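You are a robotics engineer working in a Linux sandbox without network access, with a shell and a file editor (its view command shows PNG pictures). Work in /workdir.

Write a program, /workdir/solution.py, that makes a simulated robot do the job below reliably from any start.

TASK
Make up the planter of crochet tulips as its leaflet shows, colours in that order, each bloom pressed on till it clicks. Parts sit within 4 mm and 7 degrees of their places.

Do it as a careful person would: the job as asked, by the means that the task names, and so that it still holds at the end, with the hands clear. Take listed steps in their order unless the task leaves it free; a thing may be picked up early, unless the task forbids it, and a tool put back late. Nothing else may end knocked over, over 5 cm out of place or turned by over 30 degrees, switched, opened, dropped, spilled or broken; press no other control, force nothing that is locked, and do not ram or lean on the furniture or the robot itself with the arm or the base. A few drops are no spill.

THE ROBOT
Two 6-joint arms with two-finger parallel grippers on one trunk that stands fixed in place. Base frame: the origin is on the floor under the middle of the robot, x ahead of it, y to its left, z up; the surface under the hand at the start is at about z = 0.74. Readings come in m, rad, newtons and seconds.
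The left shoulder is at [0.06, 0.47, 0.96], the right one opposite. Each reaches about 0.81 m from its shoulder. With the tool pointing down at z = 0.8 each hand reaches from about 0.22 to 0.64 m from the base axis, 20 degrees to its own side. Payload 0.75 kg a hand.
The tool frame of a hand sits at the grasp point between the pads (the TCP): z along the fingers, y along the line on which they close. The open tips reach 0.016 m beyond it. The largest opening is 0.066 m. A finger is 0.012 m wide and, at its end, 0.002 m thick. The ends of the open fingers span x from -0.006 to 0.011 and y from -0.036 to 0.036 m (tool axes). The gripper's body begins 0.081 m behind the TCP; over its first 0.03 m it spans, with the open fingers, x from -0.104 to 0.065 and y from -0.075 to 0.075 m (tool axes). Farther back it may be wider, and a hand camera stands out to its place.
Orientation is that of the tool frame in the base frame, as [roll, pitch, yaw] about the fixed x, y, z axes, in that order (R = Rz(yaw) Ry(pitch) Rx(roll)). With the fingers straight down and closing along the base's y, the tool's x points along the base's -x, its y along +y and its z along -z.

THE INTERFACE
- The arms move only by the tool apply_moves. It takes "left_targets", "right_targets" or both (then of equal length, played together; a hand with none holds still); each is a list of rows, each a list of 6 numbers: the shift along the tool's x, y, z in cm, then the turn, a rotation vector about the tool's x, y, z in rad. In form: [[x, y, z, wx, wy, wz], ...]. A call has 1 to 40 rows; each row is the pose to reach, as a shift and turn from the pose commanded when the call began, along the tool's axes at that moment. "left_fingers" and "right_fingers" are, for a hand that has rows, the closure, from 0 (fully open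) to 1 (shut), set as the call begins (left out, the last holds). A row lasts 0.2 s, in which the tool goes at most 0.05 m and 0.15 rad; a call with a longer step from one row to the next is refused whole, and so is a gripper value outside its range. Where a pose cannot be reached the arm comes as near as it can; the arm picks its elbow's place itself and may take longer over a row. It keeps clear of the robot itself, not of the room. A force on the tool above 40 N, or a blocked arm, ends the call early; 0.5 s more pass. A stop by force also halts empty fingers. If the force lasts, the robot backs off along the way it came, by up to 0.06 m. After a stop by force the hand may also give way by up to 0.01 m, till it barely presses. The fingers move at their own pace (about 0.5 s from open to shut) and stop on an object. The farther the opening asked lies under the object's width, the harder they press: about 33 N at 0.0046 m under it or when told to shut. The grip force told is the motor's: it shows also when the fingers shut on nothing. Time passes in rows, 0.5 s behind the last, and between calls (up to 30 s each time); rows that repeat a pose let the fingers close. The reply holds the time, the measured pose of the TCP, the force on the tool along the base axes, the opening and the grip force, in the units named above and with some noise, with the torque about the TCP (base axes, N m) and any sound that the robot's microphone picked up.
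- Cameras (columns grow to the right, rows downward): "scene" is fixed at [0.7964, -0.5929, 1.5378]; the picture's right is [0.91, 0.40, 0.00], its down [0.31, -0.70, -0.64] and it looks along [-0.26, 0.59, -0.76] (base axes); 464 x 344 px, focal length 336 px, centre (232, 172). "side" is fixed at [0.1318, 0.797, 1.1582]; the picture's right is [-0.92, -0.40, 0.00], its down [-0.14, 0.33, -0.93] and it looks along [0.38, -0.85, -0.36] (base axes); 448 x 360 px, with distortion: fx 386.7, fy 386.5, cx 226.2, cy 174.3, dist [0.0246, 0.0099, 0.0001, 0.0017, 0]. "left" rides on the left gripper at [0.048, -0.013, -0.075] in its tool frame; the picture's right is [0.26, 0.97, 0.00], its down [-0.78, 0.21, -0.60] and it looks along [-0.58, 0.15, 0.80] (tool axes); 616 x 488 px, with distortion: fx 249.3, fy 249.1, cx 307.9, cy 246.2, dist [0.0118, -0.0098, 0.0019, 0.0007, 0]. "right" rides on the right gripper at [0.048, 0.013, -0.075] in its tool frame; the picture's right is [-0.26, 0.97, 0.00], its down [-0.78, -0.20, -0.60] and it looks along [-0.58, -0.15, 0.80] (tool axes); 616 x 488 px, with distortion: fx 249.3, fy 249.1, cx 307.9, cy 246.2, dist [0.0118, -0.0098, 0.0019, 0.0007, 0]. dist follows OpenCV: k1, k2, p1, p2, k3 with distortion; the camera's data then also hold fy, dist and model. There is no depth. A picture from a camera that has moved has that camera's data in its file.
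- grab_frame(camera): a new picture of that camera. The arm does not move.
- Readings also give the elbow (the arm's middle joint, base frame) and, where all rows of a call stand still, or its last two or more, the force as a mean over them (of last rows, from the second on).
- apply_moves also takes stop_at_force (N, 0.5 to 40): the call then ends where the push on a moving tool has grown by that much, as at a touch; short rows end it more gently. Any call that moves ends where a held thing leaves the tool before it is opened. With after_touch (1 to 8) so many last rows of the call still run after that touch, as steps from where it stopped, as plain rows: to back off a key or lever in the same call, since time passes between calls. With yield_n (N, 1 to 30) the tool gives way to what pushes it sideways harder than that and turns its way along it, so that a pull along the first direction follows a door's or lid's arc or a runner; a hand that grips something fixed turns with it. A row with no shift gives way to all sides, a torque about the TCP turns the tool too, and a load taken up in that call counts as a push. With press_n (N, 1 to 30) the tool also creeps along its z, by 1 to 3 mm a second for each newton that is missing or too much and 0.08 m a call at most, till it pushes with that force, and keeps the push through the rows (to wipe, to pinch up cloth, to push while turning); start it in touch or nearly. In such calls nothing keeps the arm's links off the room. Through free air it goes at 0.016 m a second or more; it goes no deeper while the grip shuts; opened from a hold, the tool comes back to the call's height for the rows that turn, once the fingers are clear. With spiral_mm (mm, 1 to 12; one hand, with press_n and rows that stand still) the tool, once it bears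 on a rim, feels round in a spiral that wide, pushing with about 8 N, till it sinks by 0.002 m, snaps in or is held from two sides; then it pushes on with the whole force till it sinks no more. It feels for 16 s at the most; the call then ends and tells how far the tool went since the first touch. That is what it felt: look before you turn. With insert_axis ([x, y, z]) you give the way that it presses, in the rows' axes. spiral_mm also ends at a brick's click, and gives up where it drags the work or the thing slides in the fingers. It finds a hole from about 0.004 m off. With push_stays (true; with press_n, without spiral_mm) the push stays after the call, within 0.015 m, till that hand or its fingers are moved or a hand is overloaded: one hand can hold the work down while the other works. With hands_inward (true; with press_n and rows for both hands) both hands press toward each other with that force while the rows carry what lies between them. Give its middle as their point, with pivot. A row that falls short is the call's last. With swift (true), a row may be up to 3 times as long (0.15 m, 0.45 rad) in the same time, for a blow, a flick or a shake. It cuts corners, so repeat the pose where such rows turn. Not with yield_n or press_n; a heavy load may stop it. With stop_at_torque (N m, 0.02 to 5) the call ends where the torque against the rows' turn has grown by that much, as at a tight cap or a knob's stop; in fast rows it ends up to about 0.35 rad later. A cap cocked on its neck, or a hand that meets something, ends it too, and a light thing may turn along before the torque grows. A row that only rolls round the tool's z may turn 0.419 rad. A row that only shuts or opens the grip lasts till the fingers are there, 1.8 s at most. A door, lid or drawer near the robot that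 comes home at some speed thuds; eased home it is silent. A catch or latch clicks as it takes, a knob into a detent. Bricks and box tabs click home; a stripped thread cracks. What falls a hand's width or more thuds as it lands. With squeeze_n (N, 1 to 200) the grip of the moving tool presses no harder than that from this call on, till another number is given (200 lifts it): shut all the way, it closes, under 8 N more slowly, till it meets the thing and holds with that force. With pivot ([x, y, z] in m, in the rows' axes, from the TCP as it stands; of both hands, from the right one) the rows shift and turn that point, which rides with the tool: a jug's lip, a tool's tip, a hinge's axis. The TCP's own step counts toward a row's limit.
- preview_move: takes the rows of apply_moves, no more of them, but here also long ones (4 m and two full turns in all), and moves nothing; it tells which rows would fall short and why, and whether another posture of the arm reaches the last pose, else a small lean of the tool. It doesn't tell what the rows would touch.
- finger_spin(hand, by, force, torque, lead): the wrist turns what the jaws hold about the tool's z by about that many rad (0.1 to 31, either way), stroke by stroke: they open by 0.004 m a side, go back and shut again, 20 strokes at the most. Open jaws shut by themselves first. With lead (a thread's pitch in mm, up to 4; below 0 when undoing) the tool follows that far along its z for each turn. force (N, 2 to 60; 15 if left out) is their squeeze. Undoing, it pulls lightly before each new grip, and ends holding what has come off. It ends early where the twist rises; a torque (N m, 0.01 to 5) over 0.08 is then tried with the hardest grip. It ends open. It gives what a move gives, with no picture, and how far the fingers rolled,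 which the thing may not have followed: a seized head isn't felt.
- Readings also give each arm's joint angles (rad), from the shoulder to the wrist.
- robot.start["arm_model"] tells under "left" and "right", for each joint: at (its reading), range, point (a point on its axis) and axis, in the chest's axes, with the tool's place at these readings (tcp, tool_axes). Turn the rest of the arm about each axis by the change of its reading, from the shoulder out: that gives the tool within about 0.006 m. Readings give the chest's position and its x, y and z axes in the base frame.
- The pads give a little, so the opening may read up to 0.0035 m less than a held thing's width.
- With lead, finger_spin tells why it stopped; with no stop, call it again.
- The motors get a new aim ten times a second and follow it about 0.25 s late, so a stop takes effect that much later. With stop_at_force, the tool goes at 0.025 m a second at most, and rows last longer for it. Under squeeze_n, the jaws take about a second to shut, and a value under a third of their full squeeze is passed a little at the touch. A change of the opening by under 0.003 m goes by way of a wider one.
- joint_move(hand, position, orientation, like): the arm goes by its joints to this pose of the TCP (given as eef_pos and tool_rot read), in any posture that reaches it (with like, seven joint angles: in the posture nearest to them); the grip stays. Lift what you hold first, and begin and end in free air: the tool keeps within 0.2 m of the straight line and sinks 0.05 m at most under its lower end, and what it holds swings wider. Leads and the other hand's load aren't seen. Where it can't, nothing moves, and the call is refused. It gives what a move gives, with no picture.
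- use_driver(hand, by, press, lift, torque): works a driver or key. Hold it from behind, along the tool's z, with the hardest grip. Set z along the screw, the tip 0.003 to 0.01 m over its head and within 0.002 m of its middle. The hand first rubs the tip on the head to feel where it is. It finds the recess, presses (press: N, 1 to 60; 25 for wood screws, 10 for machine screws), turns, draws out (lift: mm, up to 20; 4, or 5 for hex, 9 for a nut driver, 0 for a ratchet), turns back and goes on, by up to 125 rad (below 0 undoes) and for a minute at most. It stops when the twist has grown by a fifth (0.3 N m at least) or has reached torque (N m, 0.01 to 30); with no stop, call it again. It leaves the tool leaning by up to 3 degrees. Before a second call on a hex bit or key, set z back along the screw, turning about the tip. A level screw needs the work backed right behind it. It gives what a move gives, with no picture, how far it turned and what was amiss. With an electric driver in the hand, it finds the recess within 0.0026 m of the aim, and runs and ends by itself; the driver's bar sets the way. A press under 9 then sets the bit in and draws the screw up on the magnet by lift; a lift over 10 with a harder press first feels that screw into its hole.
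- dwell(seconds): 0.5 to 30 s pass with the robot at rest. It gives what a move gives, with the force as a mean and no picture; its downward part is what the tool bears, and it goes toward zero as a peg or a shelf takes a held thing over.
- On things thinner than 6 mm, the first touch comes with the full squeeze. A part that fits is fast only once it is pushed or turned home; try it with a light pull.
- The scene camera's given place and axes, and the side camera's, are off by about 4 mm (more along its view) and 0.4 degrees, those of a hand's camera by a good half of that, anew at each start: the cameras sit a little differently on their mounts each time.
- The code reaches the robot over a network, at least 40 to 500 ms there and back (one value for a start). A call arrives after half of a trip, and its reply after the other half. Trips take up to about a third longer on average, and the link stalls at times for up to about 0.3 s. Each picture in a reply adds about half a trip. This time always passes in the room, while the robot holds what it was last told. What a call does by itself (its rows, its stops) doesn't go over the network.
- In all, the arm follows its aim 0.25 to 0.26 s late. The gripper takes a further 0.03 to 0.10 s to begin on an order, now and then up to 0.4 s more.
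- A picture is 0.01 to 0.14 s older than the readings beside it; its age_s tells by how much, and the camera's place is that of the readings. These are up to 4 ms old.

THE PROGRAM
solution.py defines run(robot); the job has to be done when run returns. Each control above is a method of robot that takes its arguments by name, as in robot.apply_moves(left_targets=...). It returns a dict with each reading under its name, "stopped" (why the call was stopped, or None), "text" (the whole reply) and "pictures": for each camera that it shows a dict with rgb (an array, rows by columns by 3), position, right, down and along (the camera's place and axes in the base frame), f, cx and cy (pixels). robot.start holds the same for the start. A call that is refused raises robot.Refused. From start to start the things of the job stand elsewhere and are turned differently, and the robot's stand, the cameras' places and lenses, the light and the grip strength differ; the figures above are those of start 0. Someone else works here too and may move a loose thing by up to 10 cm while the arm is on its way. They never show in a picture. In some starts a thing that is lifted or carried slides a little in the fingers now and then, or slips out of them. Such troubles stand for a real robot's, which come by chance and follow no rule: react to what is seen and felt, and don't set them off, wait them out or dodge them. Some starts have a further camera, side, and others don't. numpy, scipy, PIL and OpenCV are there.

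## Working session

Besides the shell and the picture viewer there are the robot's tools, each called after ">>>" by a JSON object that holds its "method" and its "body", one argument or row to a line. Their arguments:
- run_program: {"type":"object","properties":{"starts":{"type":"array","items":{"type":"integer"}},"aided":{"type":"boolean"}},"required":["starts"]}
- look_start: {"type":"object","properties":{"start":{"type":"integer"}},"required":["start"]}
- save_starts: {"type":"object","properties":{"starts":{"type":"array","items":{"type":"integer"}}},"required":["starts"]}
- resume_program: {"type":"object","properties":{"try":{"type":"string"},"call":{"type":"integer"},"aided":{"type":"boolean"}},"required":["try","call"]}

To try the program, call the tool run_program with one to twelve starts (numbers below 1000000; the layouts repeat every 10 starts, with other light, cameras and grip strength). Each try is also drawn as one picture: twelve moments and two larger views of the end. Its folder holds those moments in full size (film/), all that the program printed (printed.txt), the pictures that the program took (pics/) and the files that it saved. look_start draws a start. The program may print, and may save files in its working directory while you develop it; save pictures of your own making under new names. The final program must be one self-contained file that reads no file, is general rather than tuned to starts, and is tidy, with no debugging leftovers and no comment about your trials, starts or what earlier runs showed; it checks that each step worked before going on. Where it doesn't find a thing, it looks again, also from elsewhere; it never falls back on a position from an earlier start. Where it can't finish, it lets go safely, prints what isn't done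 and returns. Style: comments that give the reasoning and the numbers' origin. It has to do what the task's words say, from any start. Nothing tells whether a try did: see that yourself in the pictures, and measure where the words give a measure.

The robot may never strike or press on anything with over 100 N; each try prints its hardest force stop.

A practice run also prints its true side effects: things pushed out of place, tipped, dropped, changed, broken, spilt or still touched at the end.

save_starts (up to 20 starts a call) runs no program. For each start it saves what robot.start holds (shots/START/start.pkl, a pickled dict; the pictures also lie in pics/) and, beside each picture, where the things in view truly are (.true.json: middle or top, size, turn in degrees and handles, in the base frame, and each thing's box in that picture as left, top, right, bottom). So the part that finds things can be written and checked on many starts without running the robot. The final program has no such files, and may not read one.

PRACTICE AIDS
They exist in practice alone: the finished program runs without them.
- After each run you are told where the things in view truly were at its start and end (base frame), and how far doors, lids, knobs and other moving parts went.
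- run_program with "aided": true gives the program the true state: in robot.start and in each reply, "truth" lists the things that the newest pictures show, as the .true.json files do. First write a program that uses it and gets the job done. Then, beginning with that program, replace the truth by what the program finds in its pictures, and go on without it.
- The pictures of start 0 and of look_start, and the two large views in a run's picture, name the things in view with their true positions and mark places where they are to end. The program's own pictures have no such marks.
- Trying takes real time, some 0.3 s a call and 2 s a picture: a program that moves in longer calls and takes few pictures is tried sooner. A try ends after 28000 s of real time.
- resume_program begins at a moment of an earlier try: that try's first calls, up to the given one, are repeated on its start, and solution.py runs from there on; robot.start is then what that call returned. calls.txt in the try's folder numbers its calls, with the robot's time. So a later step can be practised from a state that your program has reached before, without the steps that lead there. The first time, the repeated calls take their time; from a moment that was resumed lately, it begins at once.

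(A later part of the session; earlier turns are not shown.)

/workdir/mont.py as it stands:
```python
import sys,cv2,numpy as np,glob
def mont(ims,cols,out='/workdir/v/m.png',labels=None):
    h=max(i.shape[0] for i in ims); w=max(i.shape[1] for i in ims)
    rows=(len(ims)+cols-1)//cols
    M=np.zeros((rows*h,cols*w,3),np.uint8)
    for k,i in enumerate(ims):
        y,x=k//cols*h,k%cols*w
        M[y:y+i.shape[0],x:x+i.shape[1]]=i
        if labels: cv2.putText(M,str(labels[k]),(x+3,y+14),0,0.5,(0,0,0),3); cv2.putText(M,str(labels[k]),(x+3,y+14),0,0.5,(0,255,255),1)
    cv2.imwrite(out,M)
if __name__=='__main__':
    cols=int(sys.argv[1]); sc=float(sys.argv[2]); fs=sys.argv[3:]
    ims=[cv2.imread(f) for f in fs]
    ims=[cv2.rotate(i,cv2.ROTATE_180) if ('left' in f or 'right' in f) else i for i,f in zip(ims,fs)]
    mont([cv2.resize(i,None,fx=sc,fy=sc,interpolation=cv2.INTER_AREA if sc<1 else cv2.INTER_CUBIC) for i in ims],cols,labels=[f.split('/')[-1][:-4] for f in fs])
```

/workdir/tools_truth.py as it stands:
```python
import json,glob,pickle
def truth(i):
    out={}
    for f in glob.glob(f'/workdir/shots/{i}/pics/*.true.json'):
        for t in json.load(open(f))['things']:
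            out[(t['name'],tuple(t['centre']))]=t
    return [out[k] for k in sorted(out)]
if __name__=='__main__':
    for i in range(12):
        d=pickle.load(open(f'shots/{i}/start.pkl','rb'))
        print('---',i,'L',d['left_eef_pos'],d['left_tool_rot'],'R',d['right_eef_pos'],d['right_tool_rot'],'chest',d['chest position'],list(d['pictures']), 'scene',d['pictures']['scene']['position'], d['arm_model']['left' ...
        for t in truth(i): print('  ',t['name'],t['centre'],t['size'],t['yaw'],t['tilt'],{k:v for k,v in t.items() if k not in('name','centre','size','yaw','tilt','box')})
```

```bash
cd /workdir && ls && wc -l src/*.py && cat build.py lib.py && cat src/10_kinematics.py
```

```text
build.py
crop.py
dev
geo.py
last.sh
lib.py
mont.py
pics
runs
shots
show.py
solution.py
src
start0
tools_truth.py
v
  269 src/10_kinematics.py
  198 src/20_calibration.py
  225 src/30_arm.py
  692 total
#!/usr/bin/env python3
import sys,glob
s=''.join(open(f).read() for f in sorted(glob.glob('/workdir/src/*.py')))
for f in sys.argv[1:]: s+='\n\n'+open(f).read()
open('/workdir/solution.py','w').write(s.rstrip('\n')+'\n')
compile(s,'solution.py','exec')
import sys,glob,pickle,time; sys.path.insert(0,'/workdir')
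for _f in sorted(glob.glob('/workdir/src/*.py')): exec(compile(open(_f).read(),_f,'exec'))
from mont import mont
from tools_truth import truth
np.set_printoptions(precision=2,suppress=True,linewidth=170)
def toview(d):
    v=View.__new__(View); v.__dict__.update(d); v.pose=Pose(*d['pose']); v.tool=Pose(*d['tool']); v.cache={}; return v
def bgr(v,rot=True): return np.ascontiguousarray(v.rgb[::-1,::-1,::-1] if rot else v.rgb[...,::-1])
import itertools
from dataclasses import dataclass, field

import cv2
import numpy as np
from scipy import ndimage, sparse
from scipy.optimize import least_squares
from scipy.spatial import cKDTree
from scipy.spatial.transform import Rotation

# ----------------------------------------------------------------------------
# Geometry helpers. Lengths are in m and angles in rad, in the base frame.
# ----------------------------------------------------------------------------

MM = 1e-3
DEG = np.pi / 180
UP = np.array([0.0, 0.0, 1.0])
TABLE_Z = 0.74


def unit(v):
    v = np.asarray(v, float)
    return v / np.maximum(np.linalg.norm(v, axis=-1, keepdims=True), 1e-12)


def length(v):
    return np.linalg.norm(v, axis=-1)


def wrap(angle, period=2 * np.pi):
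    return (angle + period / 2) % period - period / 2


def turn(rotvec):
    return Rotation.from_rotvec(rotvec).as_matrix()


def rotvec_of(R):
    return Rotation.from_matrix(R).as_rotvec()


def about(axis, angle):
    """Rotations about the x, y or z axis (0, 1, 2), for any array of angles."""
    c, s = np.cos(angle), np.sin(angle)
    i, j = (axis + 1) % 3, (axis + 2) % 3
    R = np.zeros(np.shape(angle) + (3, 3))
    R[..., axis, axis] = 1
    R[..., i, i], R[..., j, j], R[..., j, i], R[..., i, j] = c, c, s, -s
    return R


def apply(R, v):
    return np.einsum("...ij,...j->...i", R, v)


def transposed(R):
    return np.swapaxes(R, -1, -2)


def cross_matrix(v):
    return np.cross(np.eye(3), v[..., None, :])


def swing(a, b):
    """The smallest rotation that takes direction a to direction b."""
    axis = np.cross(a, b)
    if length(axis) < 1e-9:
        axis = np.cross(a, [1.0, 0.1, 0.0])
    return turn(unit(axis) * np.arctan2(length(np.cross(a, b)), np.dot(a, b)))


def leaning(heading, tilt):
    """Tool axes: fingers down, then leant forward by tilt toward heading.

    The fingers close along a level line and the camera is on the underside,
    from where it sees the foot of a held part and what lies below it.
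    """
    heading, tilt = np.broadcast_arrays(heading, tilt)
    return about(2, heading) @ about(1, np.pi - tilt)


@dataclass
class Pose:
    """Place and axes of a frame (or of an array of frames)."""
    p: np.ndarray
    R: np.ndarray

    def __matmul__(self, other):
        return Pose(self.p + apply(self.R, other.p), self.R @ other.R)

    def __getitem__(self, index):
        return Pose(self.p[index], self.R[index])

    def inverse(self):
        return Pose(-apply(transposed(self.R), self.p), transposed(self.R))

    def place(self, points):
        """Points given in this frame, in the outer frame."""
        return np.asarray(points) @ transposed(self.R) + self.p[..., None, :] \
            if np.ndim(points) > 1 else apply(self.R, np.asarray(points, float)) + self.p

    def local(self, points):
        return (np.asarray(points) - self.p) @ self.R

    def shifted(self, shift):
        p = self.p + shift
        return Pose(p, np.broadcast_to(self.R, p.shape + (3,)))

    def nudged(self, step):
        """Shifted by step[:3] and turned about its own origin by step[3:]."""
        return Pose(self.p + step[:3], turn(step[3:]) @ self.R)

    def toward(self, goal, share):
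        share = np.asarray(share, float)[..., None]
        return Pose(self.p + share * (goal.p - self.p),
                    turn(share * rotvec_of(goal.R @ self.R.T)) @ self.R)


def standing(x, y, yaw=0.0, z=TABLE_Z):
    return Pose(np.array([x, y, z], float), about(2, yaw))


def yaw_of(pose):
    return np.arctan2(pose.R[1, 0], pose.R[0, 0])


# ----------------------------------------------------------------------------
# The arm's kinematics, and how its readings differ from the truth
# ----------------------------------------------------------------------------

JOINTS = [0, 1, 3, 4, 5, 6]  # the third of the seven readings is a dummy

# What is unknown about an arm at each start, with its likely size. The task
# gives 2 to 6 degrees for the hand (mostly in the wrist's three joints) and a
# good half of 4 mm and 0.4 degrees for the camera's seat.
OFFSETS, FLEX, BASE_SHIFT, BASE_TILT = slice(0, 6), slice(6, 9), slice(9, 12), slice(12, 14)
CAMERA_SHIFT, CAMERA_TURN = slice(14, 17), slice(17, 20)
ERROR_SIZES = np.r_[np.array([1.5, 1, 1.5, 4, 4, 4]) * DEG, [0.1 * DEG, 0.15 * DEG, 0.3 * DEG],
                    [4 * MM] * 3, [0.2 * DEG] * 2, [3 * MM] * 3, [0.25 * DEG] * 3]


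class Chain:
    """Six joints: swivel, shoulder, elbow, forearm twist, wrist bend, roll.

    All functions take arrays of postures or poses. "Read" angles are what the
    motors report; "true" angles have the calibrated errors added.
    """

    def __init__(self, start, side):
        model = start["arm_model"][side]
        point, axis = (np.array(model[key], float)[JOINTS] for key in ("point", "axis"))
        tcp, at = np.array(model["tcp"]), np.array(model["at"])[JOINTS]
        # The left arm mirrors the right: its axial joints count the other way.
        forward = [UP, axis[1], axis[2], point[4] - point[2], axis[4], tcp - point[4]]
        self.sign = np.sign((axis * forward).sum(1))
        self.limits = np.sort(np.array(model["range"])[JOINTS] * self.sign[:, None], axis=1)
        self.shoulder = point[1] + np.round(start["chest position"], 3)
        self.upper, self.fore = length(point[2] - point[1]), length(point[4] - point[2])
        self.hand = length(tcp - point[4])
        # The upper arm is cranked: it leans by this much at a reading of zero.
        upper = about(2, -self.sign[0] * at[0]) @ (point[2] - point[1])
        self.crank = np.arctan2(upper[0], upper[2]) - at[1]
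        self.errors = np.zeros(len(ERROR_SIZES))
        self.anchor = Pose(np.zeros(3), np.eye(3))  # puts the table level at TABLE_Z
        picture = start["pictures"][side]
        axes = np.array([picture["right"], picture["down"], picture["along"]]).T
        camera = Pose(np.array(picture["position"]), Rotation.from_matrix(axes).as_matrix())
        self.nominal_mount = tool_reading(start, side).inverse() @ camera

    def links(self, q):
        """Elbow, wrist, tool pose and joint axes of the faultless arm."""
        q = np.asarray(q, float)
        swivel = about(2, q[..., 0])
        upper = swivel @ about(1, q[..., 1] + self.crank)
        fore = swivel @ about(1, q[..., 1] + q[..., 2])
        twisted = fore @ about(2, q[..., 3])
        R = twisted @ about(1, q[..., 4]) @ about(2, q[..., 5])
        elbow = self.shoulder + self.upper * upper[..., 2]
        wrist = elbow + self.fore * fore[..., 2]
        axes = np.stack([swivel[..., 2], swivel[..., 1], swivel[..., 1],
                         fore[..., 2], twisted[..., 1], R[..., 2]], axis=-2)
        return elbow, wrist, Pose(wrist + self.hand * R[..., 2], R), axes

    def nominal(self, q):
        return self.links(q)[2]

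    def _lever(self, q, links, point):
        """Speed of a point on the arm per unit speed of each joint."""
        elbow, wrist, _, axes = links
        shoulder = np.broadcast_to(self.shoulder, elbow.shape)
        pivots = np.stack([shoulder, shoulder, elbow, wrist, wrist, wrist], axis=-2)
        return np.cross(axes, point[..., None, :] - pivots)

    def jacobian(self, q):
        links = self.links(q)
        return transposed(np.concatenate([self._lever(q, links, links[2].p), links[3]], axis=-1))

    def weight_torque(self, q):
        """Gravity's torque on each joint (N m), for links of about 0.8 kg each."""
        links = elbow, wrist, tool, _ = self.links(q)
        middles = [((self.shoulder + elbow) / 2, 2), ((elbow + wrist) / 2, 3),
                   (0.6 * wrist + 0.4 * tool.p, 6)]
        return sum(-7.8 * self._lever(q, links, middle)[..., 2] * (np.arange(6) < carried_by)
                   for middle, carried_by in middles)

    def _misreading(self, q, errors):
        flex = np.zeros(6)
        flex[[1, 2, 4]] = errors[FLEX]
        return errors[OFFSETS] + flex * self.weight_torque(q)

    def _base(self, errors):
        R = turn(np.r_[errors[BASE_TILT], 0])
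        return self.anchor @ Pose(self.shoulder + errors[BASE_SHIFT] - R @ self.shoulder, R)

    def mount(self, errors=None):
        """The hand camera's pose in the tool frame."""
        errors = self.errors if errors is None else errors
        return self.nominal_mount.nudged(np.r_[errors[CAMERA_SHIFT], errors[CAMERA_TURN]])

    def tool(self, q, errors=None):
        """Where the tool truly is at these read angles."""
        errors = self.errors if errors is None else errors
        return self._base(errors) @ self.nominal(q + self._misreading(q, errors))

    def camera(self, q, errors=None):
        return self.tool(q, errors) @ self.mount(errors)

    def solve(self, pose):
        """Read angles that truly put the tool at pose."""
        true = self.solve_nominal(self._base(self.errors).inverse() @ pose)
        return true - self._misreading(true - self.errors[OFFSETS], self.errors)

    def solve_nominal(self, pose):
        """The faultless arm's posture for a pose: elbow up, wrist bend positive."""
        wrist = pose.p - self.hand * pose.R[..., 2] - self.shoulder
        swivel = np.arctan2(wrist[..., 1], wrist[..., 0])
        a, b, c = self.upper, self.fore, length(wrist)
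        bend = np.arccos(np.clip((c * c - a * a - b * b) / (2 * a * b), -1, 1))
        lean = (np.arctan2(length(wrist[..., :2]), wrist[..., 2])
                - np.arctan2(b * np.sin(bend), a + b * np.cos(bend)))
        W = transposed(about(2, swivel) @ about(1, lean + bend)) @ pose.R
        return np.stack([swivel, lean - self.crank, bend + self.crank,
                         np.arctan2(W[..., 1, 2], W[..., 0, 2]),
                         np.arccos(np.clip(W[..., 2, 2], -1, 1)),
                         np.arctan2(W[..., 2, 1], -W[..., 2, 0])], axis=-1)

    def ease(self, q):
        """How far (rad) a posture is from joint stops, a straight elbow and a straight wrist."""
        stops = np.minimum(q - self.limits[:, 0], self.limits[:, 1] - q).min(-1) - 0.08
        true = q + self.errors[OFFSETS]
        elbow = np.minimum(q[..., 2], true[..., 2]) - self.crank - 0.25
        wrist = np.minimum(q[..., 4], true[..., 4]) - 0.15
        return np.minimum(stops, np.minimum(elbow, wrist))

    def read(self, reply, side):
        """Joint angles from a reply: the TCP is told more finely than they are."""
        coarse = self.sign * np.array(reply[side + "_joint angles"])[JOINTS]
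        told, model = tool_reading(reply, side), self.nominal(coarse)
        miss = np.r_[told.p - model.p, rotvec_of(told.R @ model.R.T)]
        weight = 1 / np.array([0.1 * MM] * 3 + [0.6e-3] * 3)
        rows = np.vstack([self.jacobian(coarse) * weight[:, None], np.eye(6) / 0.7e-3])
        return coarse + np.linalg.lstsq(rows, np.r_[miss * weight, np.zeros(6)], rcond=None)[0]


def tool_reading(reply, side):
    return Pose(np.array(reply[side + "_eef_pos"], float),
                Rotation.from_euler("xyz", reply[side + "_tool_rot"]).as_matrix())
```

```bash
cd /workdir && cat src/20_calibration.py src/30_arm.py dev/s1.py
```

```text
# ----------------------------------------------------------------------------
# Pictures, and the calibration of both arms from them
# ----------------------------------------------------------------------------

class View:
    """A hand camera's picture, with the posture in which it was taken."""

    def __init__(self, picture, side, q, opening, chain):
        self.rgb = np.ascontiguousarray(picture["rgb"], np.uint8)
        self.side, self.q, self.opening = side, np.array(q), opening
        self.lens = np.array([[picture["f"], 0, picture["cx"]],
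                              [0, picture.get("fy", picture["f"]), picture["cy"]], [0, 0, 1]])
        self.distortion = np.array(picture.get("dist", np.zeros(5)), float)
        self.focal = picture["f"]
        self.tool, self.pose = chain.tool(self.q), chain.camera(self.q)
        self.cache = {}

    def project(self, points):
        """Pixels of points; those behind the camera land far outside the picture."""
        x, y, z = np.moveaxis(self.pose.local(points), -1, 0)
        z = np.maximum(z, 1e-3)
        x, y = x / z, y / z
        r2 = np.minimum(x * x + y * y, 3.0)  # the lens model ends at the corners
        k1, k2, p1, p2, k3 = self.distortion
        radial = 1 + r2 * (k1 + r2 * (k2 + r2 * k3))
        near = r2 < 3.0
        u = x * radial + near * (2 * p1 * x * y + p2 * (r2 + 2 * x * x))
        v = y * radial + near * (2 * p2 * x * y + p1 * (r2 + 2 * y * y))
        return np.stack([u, v], -1) * np.diag(self.lens)[:2] + self.lens[:2, 2]

    def normalised(self, pixels):
        pixels = np.asarray(pixels, float).reshape(-1, 1, 2)
        if not len(pixels):
            return np.zeros((0, 2))
        return cv2.undistortPoints(pixels, self.lens, self.distortion)[:, 0]

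    def rays(self, pixels):
        flat = self.normalised(pixels)
        return unit(np.c_[flat, np.ones(len(flat))]) @ self.pose.R.T

    def at_height(self, pixels, z):
        rays = self.rays(pixels)
        return self.pose.p + rays * (z - self.pose.p[2]) / np.minimum(rays[:, 2:], -1e-3)

    def inside(self, pixels, border=2):
        height, width = self.rgb.shape[:2]
        u, v = pixels[..., 0], pixels[..., 1]
        return (u >= border) & (v >= border) & (u <= width - 1 - border) & (v <= height - 1 - border)

    def pixel_size(self, point):
        return length(point - self.pose.p) / self.focal

    def remember(self, key, compute):
        if key not in self.cache:
            self.cache[key] = compute()
        return self.cache[key]


def meet(origins, directions):
    """The point nearest to several rays, and how firmly they fix it (0 if parallel)."""
    across = np.eye(3) - directions[:, :, None] * directions[:, None, :]
    normal = across.sum(0)
    point = np.linalg.solve(normal + 1e-9 * np.eye(3), apply(across, origins).sum(0))
    return point, np.linalg.eigvalsh(normal)[0]


def keypoints(view):
    """RootSIFT features of a picture, apart from the dark fingers."""
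    def compute():
        bright = cv2.GaussianBlur(view.rgb.max(2), (0, 0), 3)
        usable = (bright > 0.12 * np.percentile(bright, 90)) & ~finger_mask(view)
        sift = cv2.SIFT_create(1200, contrastThreshold=0.02, enable_precise_upscale=True)
        grey = cv2.cvtColor(view.rgb, cv2.COLOR_RGB2GRAY)
        found, described = sift.detectAndCompute(grey, usable.astype(np.uint8))
        if len(found) < 2:
            return np.zeros((0, 2)), np.zeros((0, 128), np.float32)
        return np.array([k.pt for k in found]), np.sqrt(described / described.sum(1, keepdims=True))
    return view.remember("keypoints", compute)


def match(first, second):
    """Index pairs of features that look alike and fit one motion between two views."""
    (pixels_a, looks_a), (pixels_b, looks_b) = keypoints(first), keypoints(second)
    if min(len(pixels_a), len(pixels_b)) < 20:
        return []
    gaps = np.sqrt(np.maximum(2 - 2 * looks_a @ looks_b.T, 0))
    a, b = np.arange(len(gaps)), gaps.argmin(1)
    best, runner_up = np.partition(gaps, 1, axis=1)[:, :2].T
    keep = (best < 0.75 * runner_up) & (gaps.argmin(0)[b] == a)
    # Even uncalibrated, both rays lie within some 12 degrees of one plane with the baseline.
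    plane = unit(np.cross(second.pose.p - first.pose.p, first.rays(pixels_a)))
    keep &= np.abs((plane * second.rays(pixels_b[b])).sum(1)) < 0.2
    a, b = a[keep], b[keep]
    if len(a) < 16:
        return []
    _, fits = cv2.findEssentialMat(first.normalised(pixels_a[a]), second.normalised(pixels_b[b]),
                                   np.eye(3), cv2.RANSAC, 0.999, 0.8 / first.focal)
    if fits is None or fits.sum() < 14:
        return []
    return list(zip(a[fits.ravel() > 0], b[fits.ravel() > 0]))


def feature_tracks(views):
    """Points of the room seen in three or more views, and each sighting of them."""
    first = np.r_[0, np.cumsum([len(keypoints(view)[0]) for view in views])]
    pairs = np.array([(first[i] + a, first[j] + b)
                      for i, j in itertools.combinations(range(len(views)), 2)
                      for a, b in match(views[i], views[j])]).reshape(-1, 2)
    graph = sparse.coo_matrix((np.ones(len(pairs)), pairs.T), shape=(first[-1],) * 2)
    label = sparse.csgraph.connected_components(graph, directed=False)[1]
    view_of = np.repeat(np.arange(len(views)), np.diff(first))
    flat = np.vstack([view.normalised(keypoints(view)[0]) for view in views])
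    rays = np.vstack([view.rays(keypoints(view)[0]) for view in views])
    origins = np.array([view.pose.p for view in views])[view_of]
    points, members = [], []
    for track in np.flatnonzero(np.bincount(label) >= 3):
        seen = np.flatnonzero(label == track)
        point, firmness = meet(origins[seen], rays[seen])
        ranges = ((point - origins[seen]) * rays[seen]).sum(1)
        if len(set(view_of[seen])) == len(seen) and firmness > 0.02 and \
                0.1 < ranges.min() and ranges.max() < 1.5:
            points.append(point)
            members.append(seen)
    if not points:
        raise Trouble("the pictures have nothing in common to calibrate on")
    seen = np.concatenate(members)
    point_of = np.repeat(np.arange(len(points)), [len(m) for m in members])
    return np.array(points), view_of[seen], point_of, flat[seen]


def calibrate(views, chains):
    """Bundle adjustment: find the arms' errors that make all pictures agree.

    Each view also gets a little slack of its own, for the readings' rounding.
    Returns the points found and how many sightings each view has that fit.
    """
    points, view_of, point_of, flat = feature_tracks(views)
    sides, size, count = list(chains), len(ERROR_SIZES), len(views)
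    q = np.array([view.q for view in views])
    own = [np.array([view.side == side for view in views]) for side in sides]
    focal = views[0].focal
    spread = np.r_[np.tile(ERROR_SIZES, 2), np.tile([0.2 * MM] * 3 + [0.7e-3] * 3, count)]
    x = np.r_[np.concatenate([chains[side].errors for side in sides]), np.zeros(6 * count)]

    def cameras(x):
        p, R = np.zeros((count, 3)), np.zeros((count, 3, 3))
        for k, side in enumerate(sides):
            pose = chains[side].camera(q[own[k]], x[k * size:(k + 1) * size])
            p[own[k]], R[own[k]] = pose.p, pose.R
        slack = x[2 * size:].reshape(count, 6)
        return Pose(p + slack[:, :3], turn(slack[:, 3:]) @ R)

    def blocks(values, column_block):
        """Sparse matrix with one block for each sighting."""
        return sparse.bsr_matrix((values, column_block, np.arange(len(values) + 1)),
                                 shape=(2 * len(values), values.shape[2] * (column_block.max() + 1)))

    for tolerance in (30, 20, 12, 8, 5, 3, 2, 1.5, 1, 1, 0.7, 0.7, 0.7, 0.7):  # pixels
        pose = cameras(x)
        motion = np.c_[np.zeros((6 * count, 2 * size)), np.eye(6 * count)]
        for k in range(2 * size):
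            moved = cameras(x + 1e-5 * (np.arange(len(x)) == k))
            motion[:, k] = np.c_[moved.p - pose.p, rotvec_of(moved.R @ transposed(pose.R))].ravel() / 1e-5
        offset = points[point_of] - pose.p[view_of]
        local = apply(transposed(pose.R)[view_of], offset)
        depth = np.maximum(local[:, 2:], 0.03)
        miss = (local[:, :2] / depth - flat) * focal
        weight = 1 / np.sqrt(1 + (miss ** 2).sum(1) / tolerance ** 2) / max(0.4, tolerance / 3)
        by_local = np.concatenate([np.broadcast_to(np.eye(2), (len(miss), 2, 2)),
                                   -(local[:, :2] / depth)[:, :, None]], axis=2) * (focal / depth)[:, None]
        by_point = by_local @ transposed(pose.R)[view_of] * weight[:, None, None]
        by_view = np.concatenate([-by_point, by_point @ cross_matrix(offset)], axis=2)
        A, B = blocks(by_view, view_of).tocsr(), blocks(by_point, point_of).tocsr()
        A.resize(A.shape[0], 6 * count)
        residual = (miss * weight[:, None]).ravel()
        # Schur's complement: the points drop out of the normal equations.
        normal = np.tile(100 * np.eye(3), (len(points), 1, 1))
        np.add.at(normal, point_of, transposed(by_point) @ by_point)
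        inverse = sparse.bsr_matrix((np.linalg.inv(normal), np.arange(len(points)), np.arange(len(points) + 1)))
        coupling = A.T @ B
        reduced = (A.T @ A - coupling @ inverse @ coupling.T).toarray()
        slope = A.T @ residual - coupling @ (inverse @ (B.T @ residual))
        step = -np.linalg.solve(motion.T @ reduced @ motion + np.diag(spread ** -2),
                                motion.T @ slope + x / spread ** 2)
        points -= (inverse @ (B.T @ residual + coupling.T @ (motion @ step))).reshape(-1, 3)
        x += step

    for k, side in enumerate(sides):
        chains[side].errors = x[k * size:(k + 1) * size].copy()
    pose = cameras(x)
    for k, view in enumerate(views):
        view.pose = pose[k]
        view.tool = view.pose @ chains[view.side].mount().inverse()
    fits = length(miss) < 1.0
    sure = np.bincount(point_of, fits, len(points)) >= 3
    return points[sure], np.bincount(view_of, fits, count)




# ----------------------------------------------------------------------------
# Moving a soft, sticky arm precisely
# ----------------------------------------------------------------------------

class Trouble(Exception):
    """A step that did not work; the caller may look again and retry."""


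FULL_OPENING = 66 * MM

# A joint rests below its aim by SAG for each N m of weight on it, and friction
# holds it back by STICK plus STICK_BY_LOAD for each N m. It yields by GIVE for
# each N m of a push. All are in rad, measured as aim minus reading.
SAG = np.array([0, 3.0, 2.9, 16, 12, 0]) * 1e-3
STICK = np.array([4.0, 3.5, 3.0, 2, 2, 4]) * 1e-3
STICK_BY_LOAD = np.array([0, 1.3, 1.2, 0, 0, 0]) * 1e-3
GIVE = np.array([3.0, 4.0, 3.7, 16, 11, 40]) * 1e-3


class Arm:
    """One arm, steered through the aims of its joints so as to allow for their lag."""

    def __init__(self, link, side):
        self.link, self.side = link, side
        self.chain = Chain(link.robot.start, side)
        self.update(link.robot.start)
        self.trim = np.zeros((2, 6))  # learnt lag beyond the model, going down and going up
        self.lose_aim()

    def update(self, reply):
        self.q = self.chain.read(reply, self.side)
        self.opening = reply[self.side + "_gripper_width"]

    @property
    def tool(self):
        return self.chain.tool(self.q)

    def aims(self, q, way=0):
        """The aims that bring the joints to q, going up (way 1), down (-1) or resting (0)."""
        load = self.chain.weight_torque(q)
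        trim = (self.trim[0] * (1 - way) + self.trim[1] * (1 + way)) / 2
        return q - SAG * load + way * (STICK + STICK_BY_LOAD * np.abs(load)) + trim

    def lose_aim(self):
        """Rows count from the commanded pose, which after a stop can only be guessed."""
        self.aim, self.aim_known = self.aims(self.q), False

    def regain_aim(self):
        """joint_move takes an absolute pose, so it makes the commanded pose known again."""
        aim = self.aims(self.q)
        pose = self.chain.nominal(aim)
        try:
            reply = self.link.call("joint_move", hand=self.side, position=pose.p.tolist(),
                                   orientation=Rotation.from_matrix(pose.R).as_euler("xyz").tolist(),
                                   like=np.insert(aim * self.chain.sign, 2, 0.0).tolist())
        except self.link.robot.Refused:
            return
        self.aim, self.aim_known = aim, not reply["stopped"]

    def _rows(self, poses, **options):
        """Command poses of the faultless arm's tool, 40 at the most."""
        rows = self.chain.nominal(self.aim).inverse() @ poses
        reply = self.link.call("apply_moves", **options, **{
            self.side + "_targets": np.c_[rows.p * 100, rotvec_of(rows.R).round(9)].tolist()})
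        self.aim = self.chain.solve_nominal(poses[-1])
        if reply["stopped"]:
            self.lose_aim()
            raise Trouble(f"the {self.side} arm was stopped: {reply['stopped']}")

    def send(self, aims):
        lead_in = int(np.abs(aims[0] - self.aim).max() / 0.03)
        aims = np.vstack([np.linspace(self.aim, aims[0], lead_in + 2)[1:-1], aims])
        for first in range(0, len(aims), 40):
            self._rows(self.chain.nominal(aims[first:first + 40]))

    def _paced(self, path, stride):
        """The path cut into rows within their limits, with a gentle start and end."""
        pose = self.chain.nominal(path)
        effort = np.max([length(np.diff(pose.p, axis=0)) / stride,
                         length(rotvec_of(pose.R[1:] @ transposed(pose.R[:-1]))) / 0.11,
                         np.abs(np.diff(path, axis=0)).max(1) / 0.15], axis=0)
        done = np.r_[0, np.cumsum(effort + 1e-9)]
        rows = np.arange(np.ceil(done[-1]) + 1) + 0.5
        share = np.cumsum(np.minimum(1, np.minimum(rows, rows[::-1])))
        marks = np.r_[0, share / share[-1]] * done[-1]
        return np.stack([np.interp(marks, done, joint) for joint in path.T], axis=1)

    def follow(self, path, stride=0.03, relax=True, learn=True):
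        """Go through these postures, by stride a row.

        A joint that is held by friction slowly creeps on to its aim, so at the
        end the aims are relaxed to the middle of the friction band.
        """
        path = self._paced(np.vstack([self.q, path]), stride)
        way = np.clip(np.diff(path, axis=0) / 0.05e-3, -1, 1)
        aims = self.aims(path[1:], way)
        self.send(np.vstack([aims, aims[-1], aims[-1]] + [self.aims(path[-1])] * relax))
        miss = path[-1] - self.q
        if np.abs(miss).max() > 0.08:  # far more than friction and load explain
            self.lose_aim()
            raise Trouble(f"the {self.side} arm did not arrive")
        if learn:
            lesson = np.clip(miss, -0.01, 0.01) * (np.abs(way[-1]) == 1)
            self.trim += lesson * (0.5 + 0.25 * np.outer([-1, 1], way[-1]))
            self.trim = np.clip(self.trim, -0.03, 0.03)

    def straight(self, goal, stride=0.01, **options):
        path = self.chain.solve(self.tool.toward(goal, np.linspace(0, 1, 16)[1:]))
        if self.chain.ease(path[-1]) < -0.1 or np.abs(np.diff(path, axis=0)).max() > 0.5:
            raise Trouble(f"the {self.side} arm can't go straight there")
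        self.follow(path, stride, **options)

    def slide(self, shift, stride=0.003):
        """Shift the aim without any turn, which would add a jitter of some mrad."""
        rows = int(np.clip(np.ceil(length(shift) / stride), 2, 39))
        share = np.r_[np.arange(1, rows + 1), rows] / rows
        self._rows(self.chain.nominal(self.aim).shifted(share[:, None] * shift))

    def _speeds(self, point):
        """How a point that rides with the tool moves with each joint."""
        J = self.chain.jacobian(self.q + self.chain.errors[OFFSETS])
        return J[:3] - cross_matrix(self.tool.R @ point) @ J[3:]

    def settle(self, goal, point, tolerance, tries=5):
        """Nudge the arm till a point that rides with the tool is at goal.

        Each joint is taken as a hinge with play: it stays put till its aim has
        left the friction band. The band is taken narrow so as to fall short.
        """
        for _ in range(tries):
            wanted, shift = goal - self.tool.place(point), np.zeros(3)
            if length(wanted) < tolerance:
                break
            low = np.minimum(self.aims(self.q, -0.8), self.aim)
            high = np.maximum(self.aims(self.q, 0.8), self.aim)
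            by_shift, speeds = np.linalg.inv(self.chain.jacobian(self.aim))[:, :3], self._speeds(point)
            for _ in range(60):
                aim = self.aim + by_shift @ shift
                shift += 0.6 * (wanted - speeds @ (aim - np.clip(aim, low, high)))
            self.slide(shift)
        return length(goal - self.tool.place(point))

    def come_down_to(self, pose, points, tolerance):
        """Arrive at pose from above with these points of the tool on their plumb lines.

        Each arrival scatters by about 1 mm, but the readings show by how much,
        and from there a short way straight down drifts by only a third of that.
        So the hand bobs up and comes down again till an arrival is good.
        """
        bias = np.zeros(3)
        for attempt in range(14):
            bob = pose.shifted(bias + np.outer([8, 4, 0], UP) * MM)
            self.follow(self.chain.solve(bob), stride=0.004, relax=False, learn=attempt % 4 == 0)
            miss = pose.place(points) - self.tool.place(points)
            if length(miss[:, :2]).max() < tolerance * (1 + attempt / 10) and abs(miss[:, 2].mean()) < 1.5 * MM:
                return
            bias += 0.5 * miss.mean(0) * (attempt % 4 > 0)

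    def lower(self, point, bottom, force, step, done=lambda: False):
        """Take a point of the tool straight down to bottom, pushing with force at the most.

        Aiming deeper would make a blocked tool skid sideways, as the joints give
        unequally. So the way that is owed is turned into a force, and each joint
        is given its own share of that force.
        """
        start, lag = self.tool, self.aim - self.aims(self.q)
        top = start.place(point)
        wanted, drift = top[2], np.zeros(3)
        while not done():
            at, speeds = self.tool.place(point), self._speeds(point)
            owed = max(at[2] - wanted, 0)
            push = owed / (speeds[2] ** 2 @ GIVE)
            if push > force or at[2] < bottom[2] - 2 * MM:
                break
            advance = np.clip(at[2] - bottom[2], 3 * MM, step)
            wanted -= advance
            drift[:2] += 0.5 * np.clip(bottom - at, -2 * MM, 2 * MM)[:2]
            drift = np.clip(drift, -4 * MM, 4 * MM)
            q = self.chain.solve(start.shifted(drift + UP * (wanted + owed - top[2])))
            aim = self.aims(q) + lag - GIVE * speeds[2] * push
            self.send(np.array([(self.aim + aim) / 2, aim, aim]))
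        self.send(np.array([self.aims(self.q)] * 2))

    def fingers(self, opening, squeeze=200):
        closure = float(np.clip(1 - opening / FULL_OPENING, 0, 1))
        self._rows(self.chain.nominal(self.aim[None]), squeeze_n=squeeze, **{self.side + "_fingers": closure})

    def look(self):
        picture = self.link.call("grab_frame", camera=self.side)["pictures"][self.side]
        return View(picture, self.side, self.q, self.opening, self.chain)

    def looking(self, eye, at, lift=20 * DEG):
        """Tool poses from which the camera at eye sees at, lift off the fingers' direction.

        The open fingers hide the sides of the picture from about 22 degrees on.
        """
        gaze = unit(at - eye)
        R = leaning(np.arctan2(gaze[..., 1], gaze[..., 0]), np.arccos(-gaze[..., 2]) - lift)
        return Pose(eye - apply(R, self.chain.mount().p), R)


class Link:
    """The robot's two arms, kept up to date by every reply."""

    def __init__(self, robot):
        self.robot = robot
        self.snaps = 0  # how many clicks the microphone has heard
        self.arms = {side: Arm(self, side) for side in ("left", "right")}

    def call(self, name, **arguments):
        reply = getattr(self.robot, name)(**arguments)
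        self.snaps += sum("snap" in line or "click" in line
                          for line in reply["text"].splitlines() if line.startswith("heard"))
        for arm in self.arms.values():
            if arm.side + "_eef_pos" in reply:
                arm.update(reply)
        return reply


def finger_mask(view):
    m = cv2.GaussianBlur(view.rgb.max(2), (0, 0), 2) < 0.3 * np.percentile(view.rgb.max(2), 80)
    m[:150] = False
    return cv2.dilate(cv2.morphologyEx(m.astype(np.uint8), cv2.MORPH_OPEN, np.ones((15, 15))), np.ones((13, 13))) > 0
import pickle,time
SURVEY = np.array([(.25, .45, 1.10, .40, .45), (.45, .52, 1.12, .64, .47), (.42, .50, 1.05, .45, .10),
                   (.55, .40, 1.10, .50, .17), (.52, .33, 1.10, .70, .28), (.46, .16, 1.06, .76, .00),
                   (.38, .12, 1.12, .56, .02), (.28, .08, 1.10, .40, -.06), (.32, .14, 1.05, .70, .20),
                   (.35, .22, 1.08, .50, .42), (.30, .25, 1.12, .48, .24), (.22, .30, 1.10, .30, .14),
                   (.30, .42, 1.05, .62, .05)])
def run(robot):
    link=Link(robot); views=[]; t0=time.time()
    park={s:a.chain.solve(Pose(np.array([0.30,np.sign(a.chain.shoulder[1])*0.5,1.05]),leaning(0,0.1))) for s,a in link.arms.items()}
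    for s,a in link.arms.items(): a.follow(np.linspace(a.q,park[s],20),learn=False); a.regain_aim(); print(a.aim_known)
    for s,a in link.arms.items():
        sg=np.array([1,np.sign(a.chain.shoulder[1]),1])
        for row in SURVEY:
            q=a.chain.solve(a.looking(row[:3]*sg,np.r_[row[3:],.76]*sg,14*DEG)); a.follow(np.linspace(a.q,q,20)); views.append(a.look())
        a.follow(np.linspace(a.q,park[s],20))
    print(robot.grab_frame(camera='left').keys())
    pickle.dump(dict(views=[v.__dict__|dict(cache={},pose=(v.pose.p,v.pose.R),tool=(v.tool.p,v.tool.R)) for v in views],start=robot.start),open('survey.pkl','wb'))
    print([ (a.trim*1e3).round().tolist() for a in link.arms.values()], time.time()-t0)
```

```bash
cd /workdir && cat dev/z.py && cat src/0*.py 2>/dev/null; ls src dev
```

```text
exec(open('/workdir/lib.py').read())
def zoom(v,c,half=0.03,px=500,gamma=0.75):
    """upright virtual view centred on point c, with mm ticks"""
    d=unit(c-v.pose.p); r=unit(np.cross(d,UP)); u=np.cross(r,d)
    a,b=np.meshgrid(np.linspace(-half,half,px),np.linspace(half,-half,px))
    uv=v.project((c+a[...,None]*r+b[...,None]*u).reshape(-1,3)).reshape(px,px,2).astype(np.float32)
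    im=cv2.remap(v.rgb[...,::-1],uv[...,0],uv[...,1],cv2.INTER_CUBIC); im=(255*(im/255.)**gamma).astype(np.uint8)
    for t in np.arange(-int(half*200)*5,half*1000+.1,5):
        k=int(round((t*MM/half+1)/2*(px-1))); L=14 if t%10==0 else 7
        cv2.line(im,(k,px-1),(k,px-L),(0,255,255),1); cv2.line(im,(0,k),(L,k),(0,255,255),1)
    cv2.drawMarker(im,(px//2,px//2),(255,0,255),cv2.MARKER_CROSS,9,1)
    return im
def shots(run='last'):
    run=sorted(glob.glob('/workdir/runs/*'))[-1] if run=='last' else glob.glob(f'/workdir/runs/{run}*')[0]
    return [toview(s) for s in pickle.load(open(run+'/shots.pkl','rb'))]
def zray(v,c,xy,half=0.03,px=500):
    d=unit(c-v.pose.p); r=unit(np.cross(d,UP)); u=np.cross(r,d)
    return v.pose.p,unit(c+(xy[0]%px/(px-1)*2-1)*half*r-(xy[1]%px/(px-1)*2-1)*half*u-v.pose.p)
def pt(*rays):
    o=np.array([r[0] for r in rays]); d=np.array([r[1] for r in rays]); p=meet(o,d)[0]
    print((p/MM).round(1),'miss',length(np.cross(p-o,d))/MM); return p
dev:
anch.py
anch0.py
ba_test.py
base0.py
cal0.pkl
e1.py
e10.py
e11.py
e2.py
e3.py
e4.py
e5.py
e6.py
e7.py
e8.py
e9.py
fit.py
g1.py
h.py
kin0.py
lay.py
s1.py
sfm.py
src_old
state.pkl
state1.pkl
state2.pkl
state3.pkl
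state4.pkl
state5.pkl
t.py
t6.py
t_cal.py
t_id.py
z.py

src:
10_kinematics.py
20_calibration.py
30_arm.py
```

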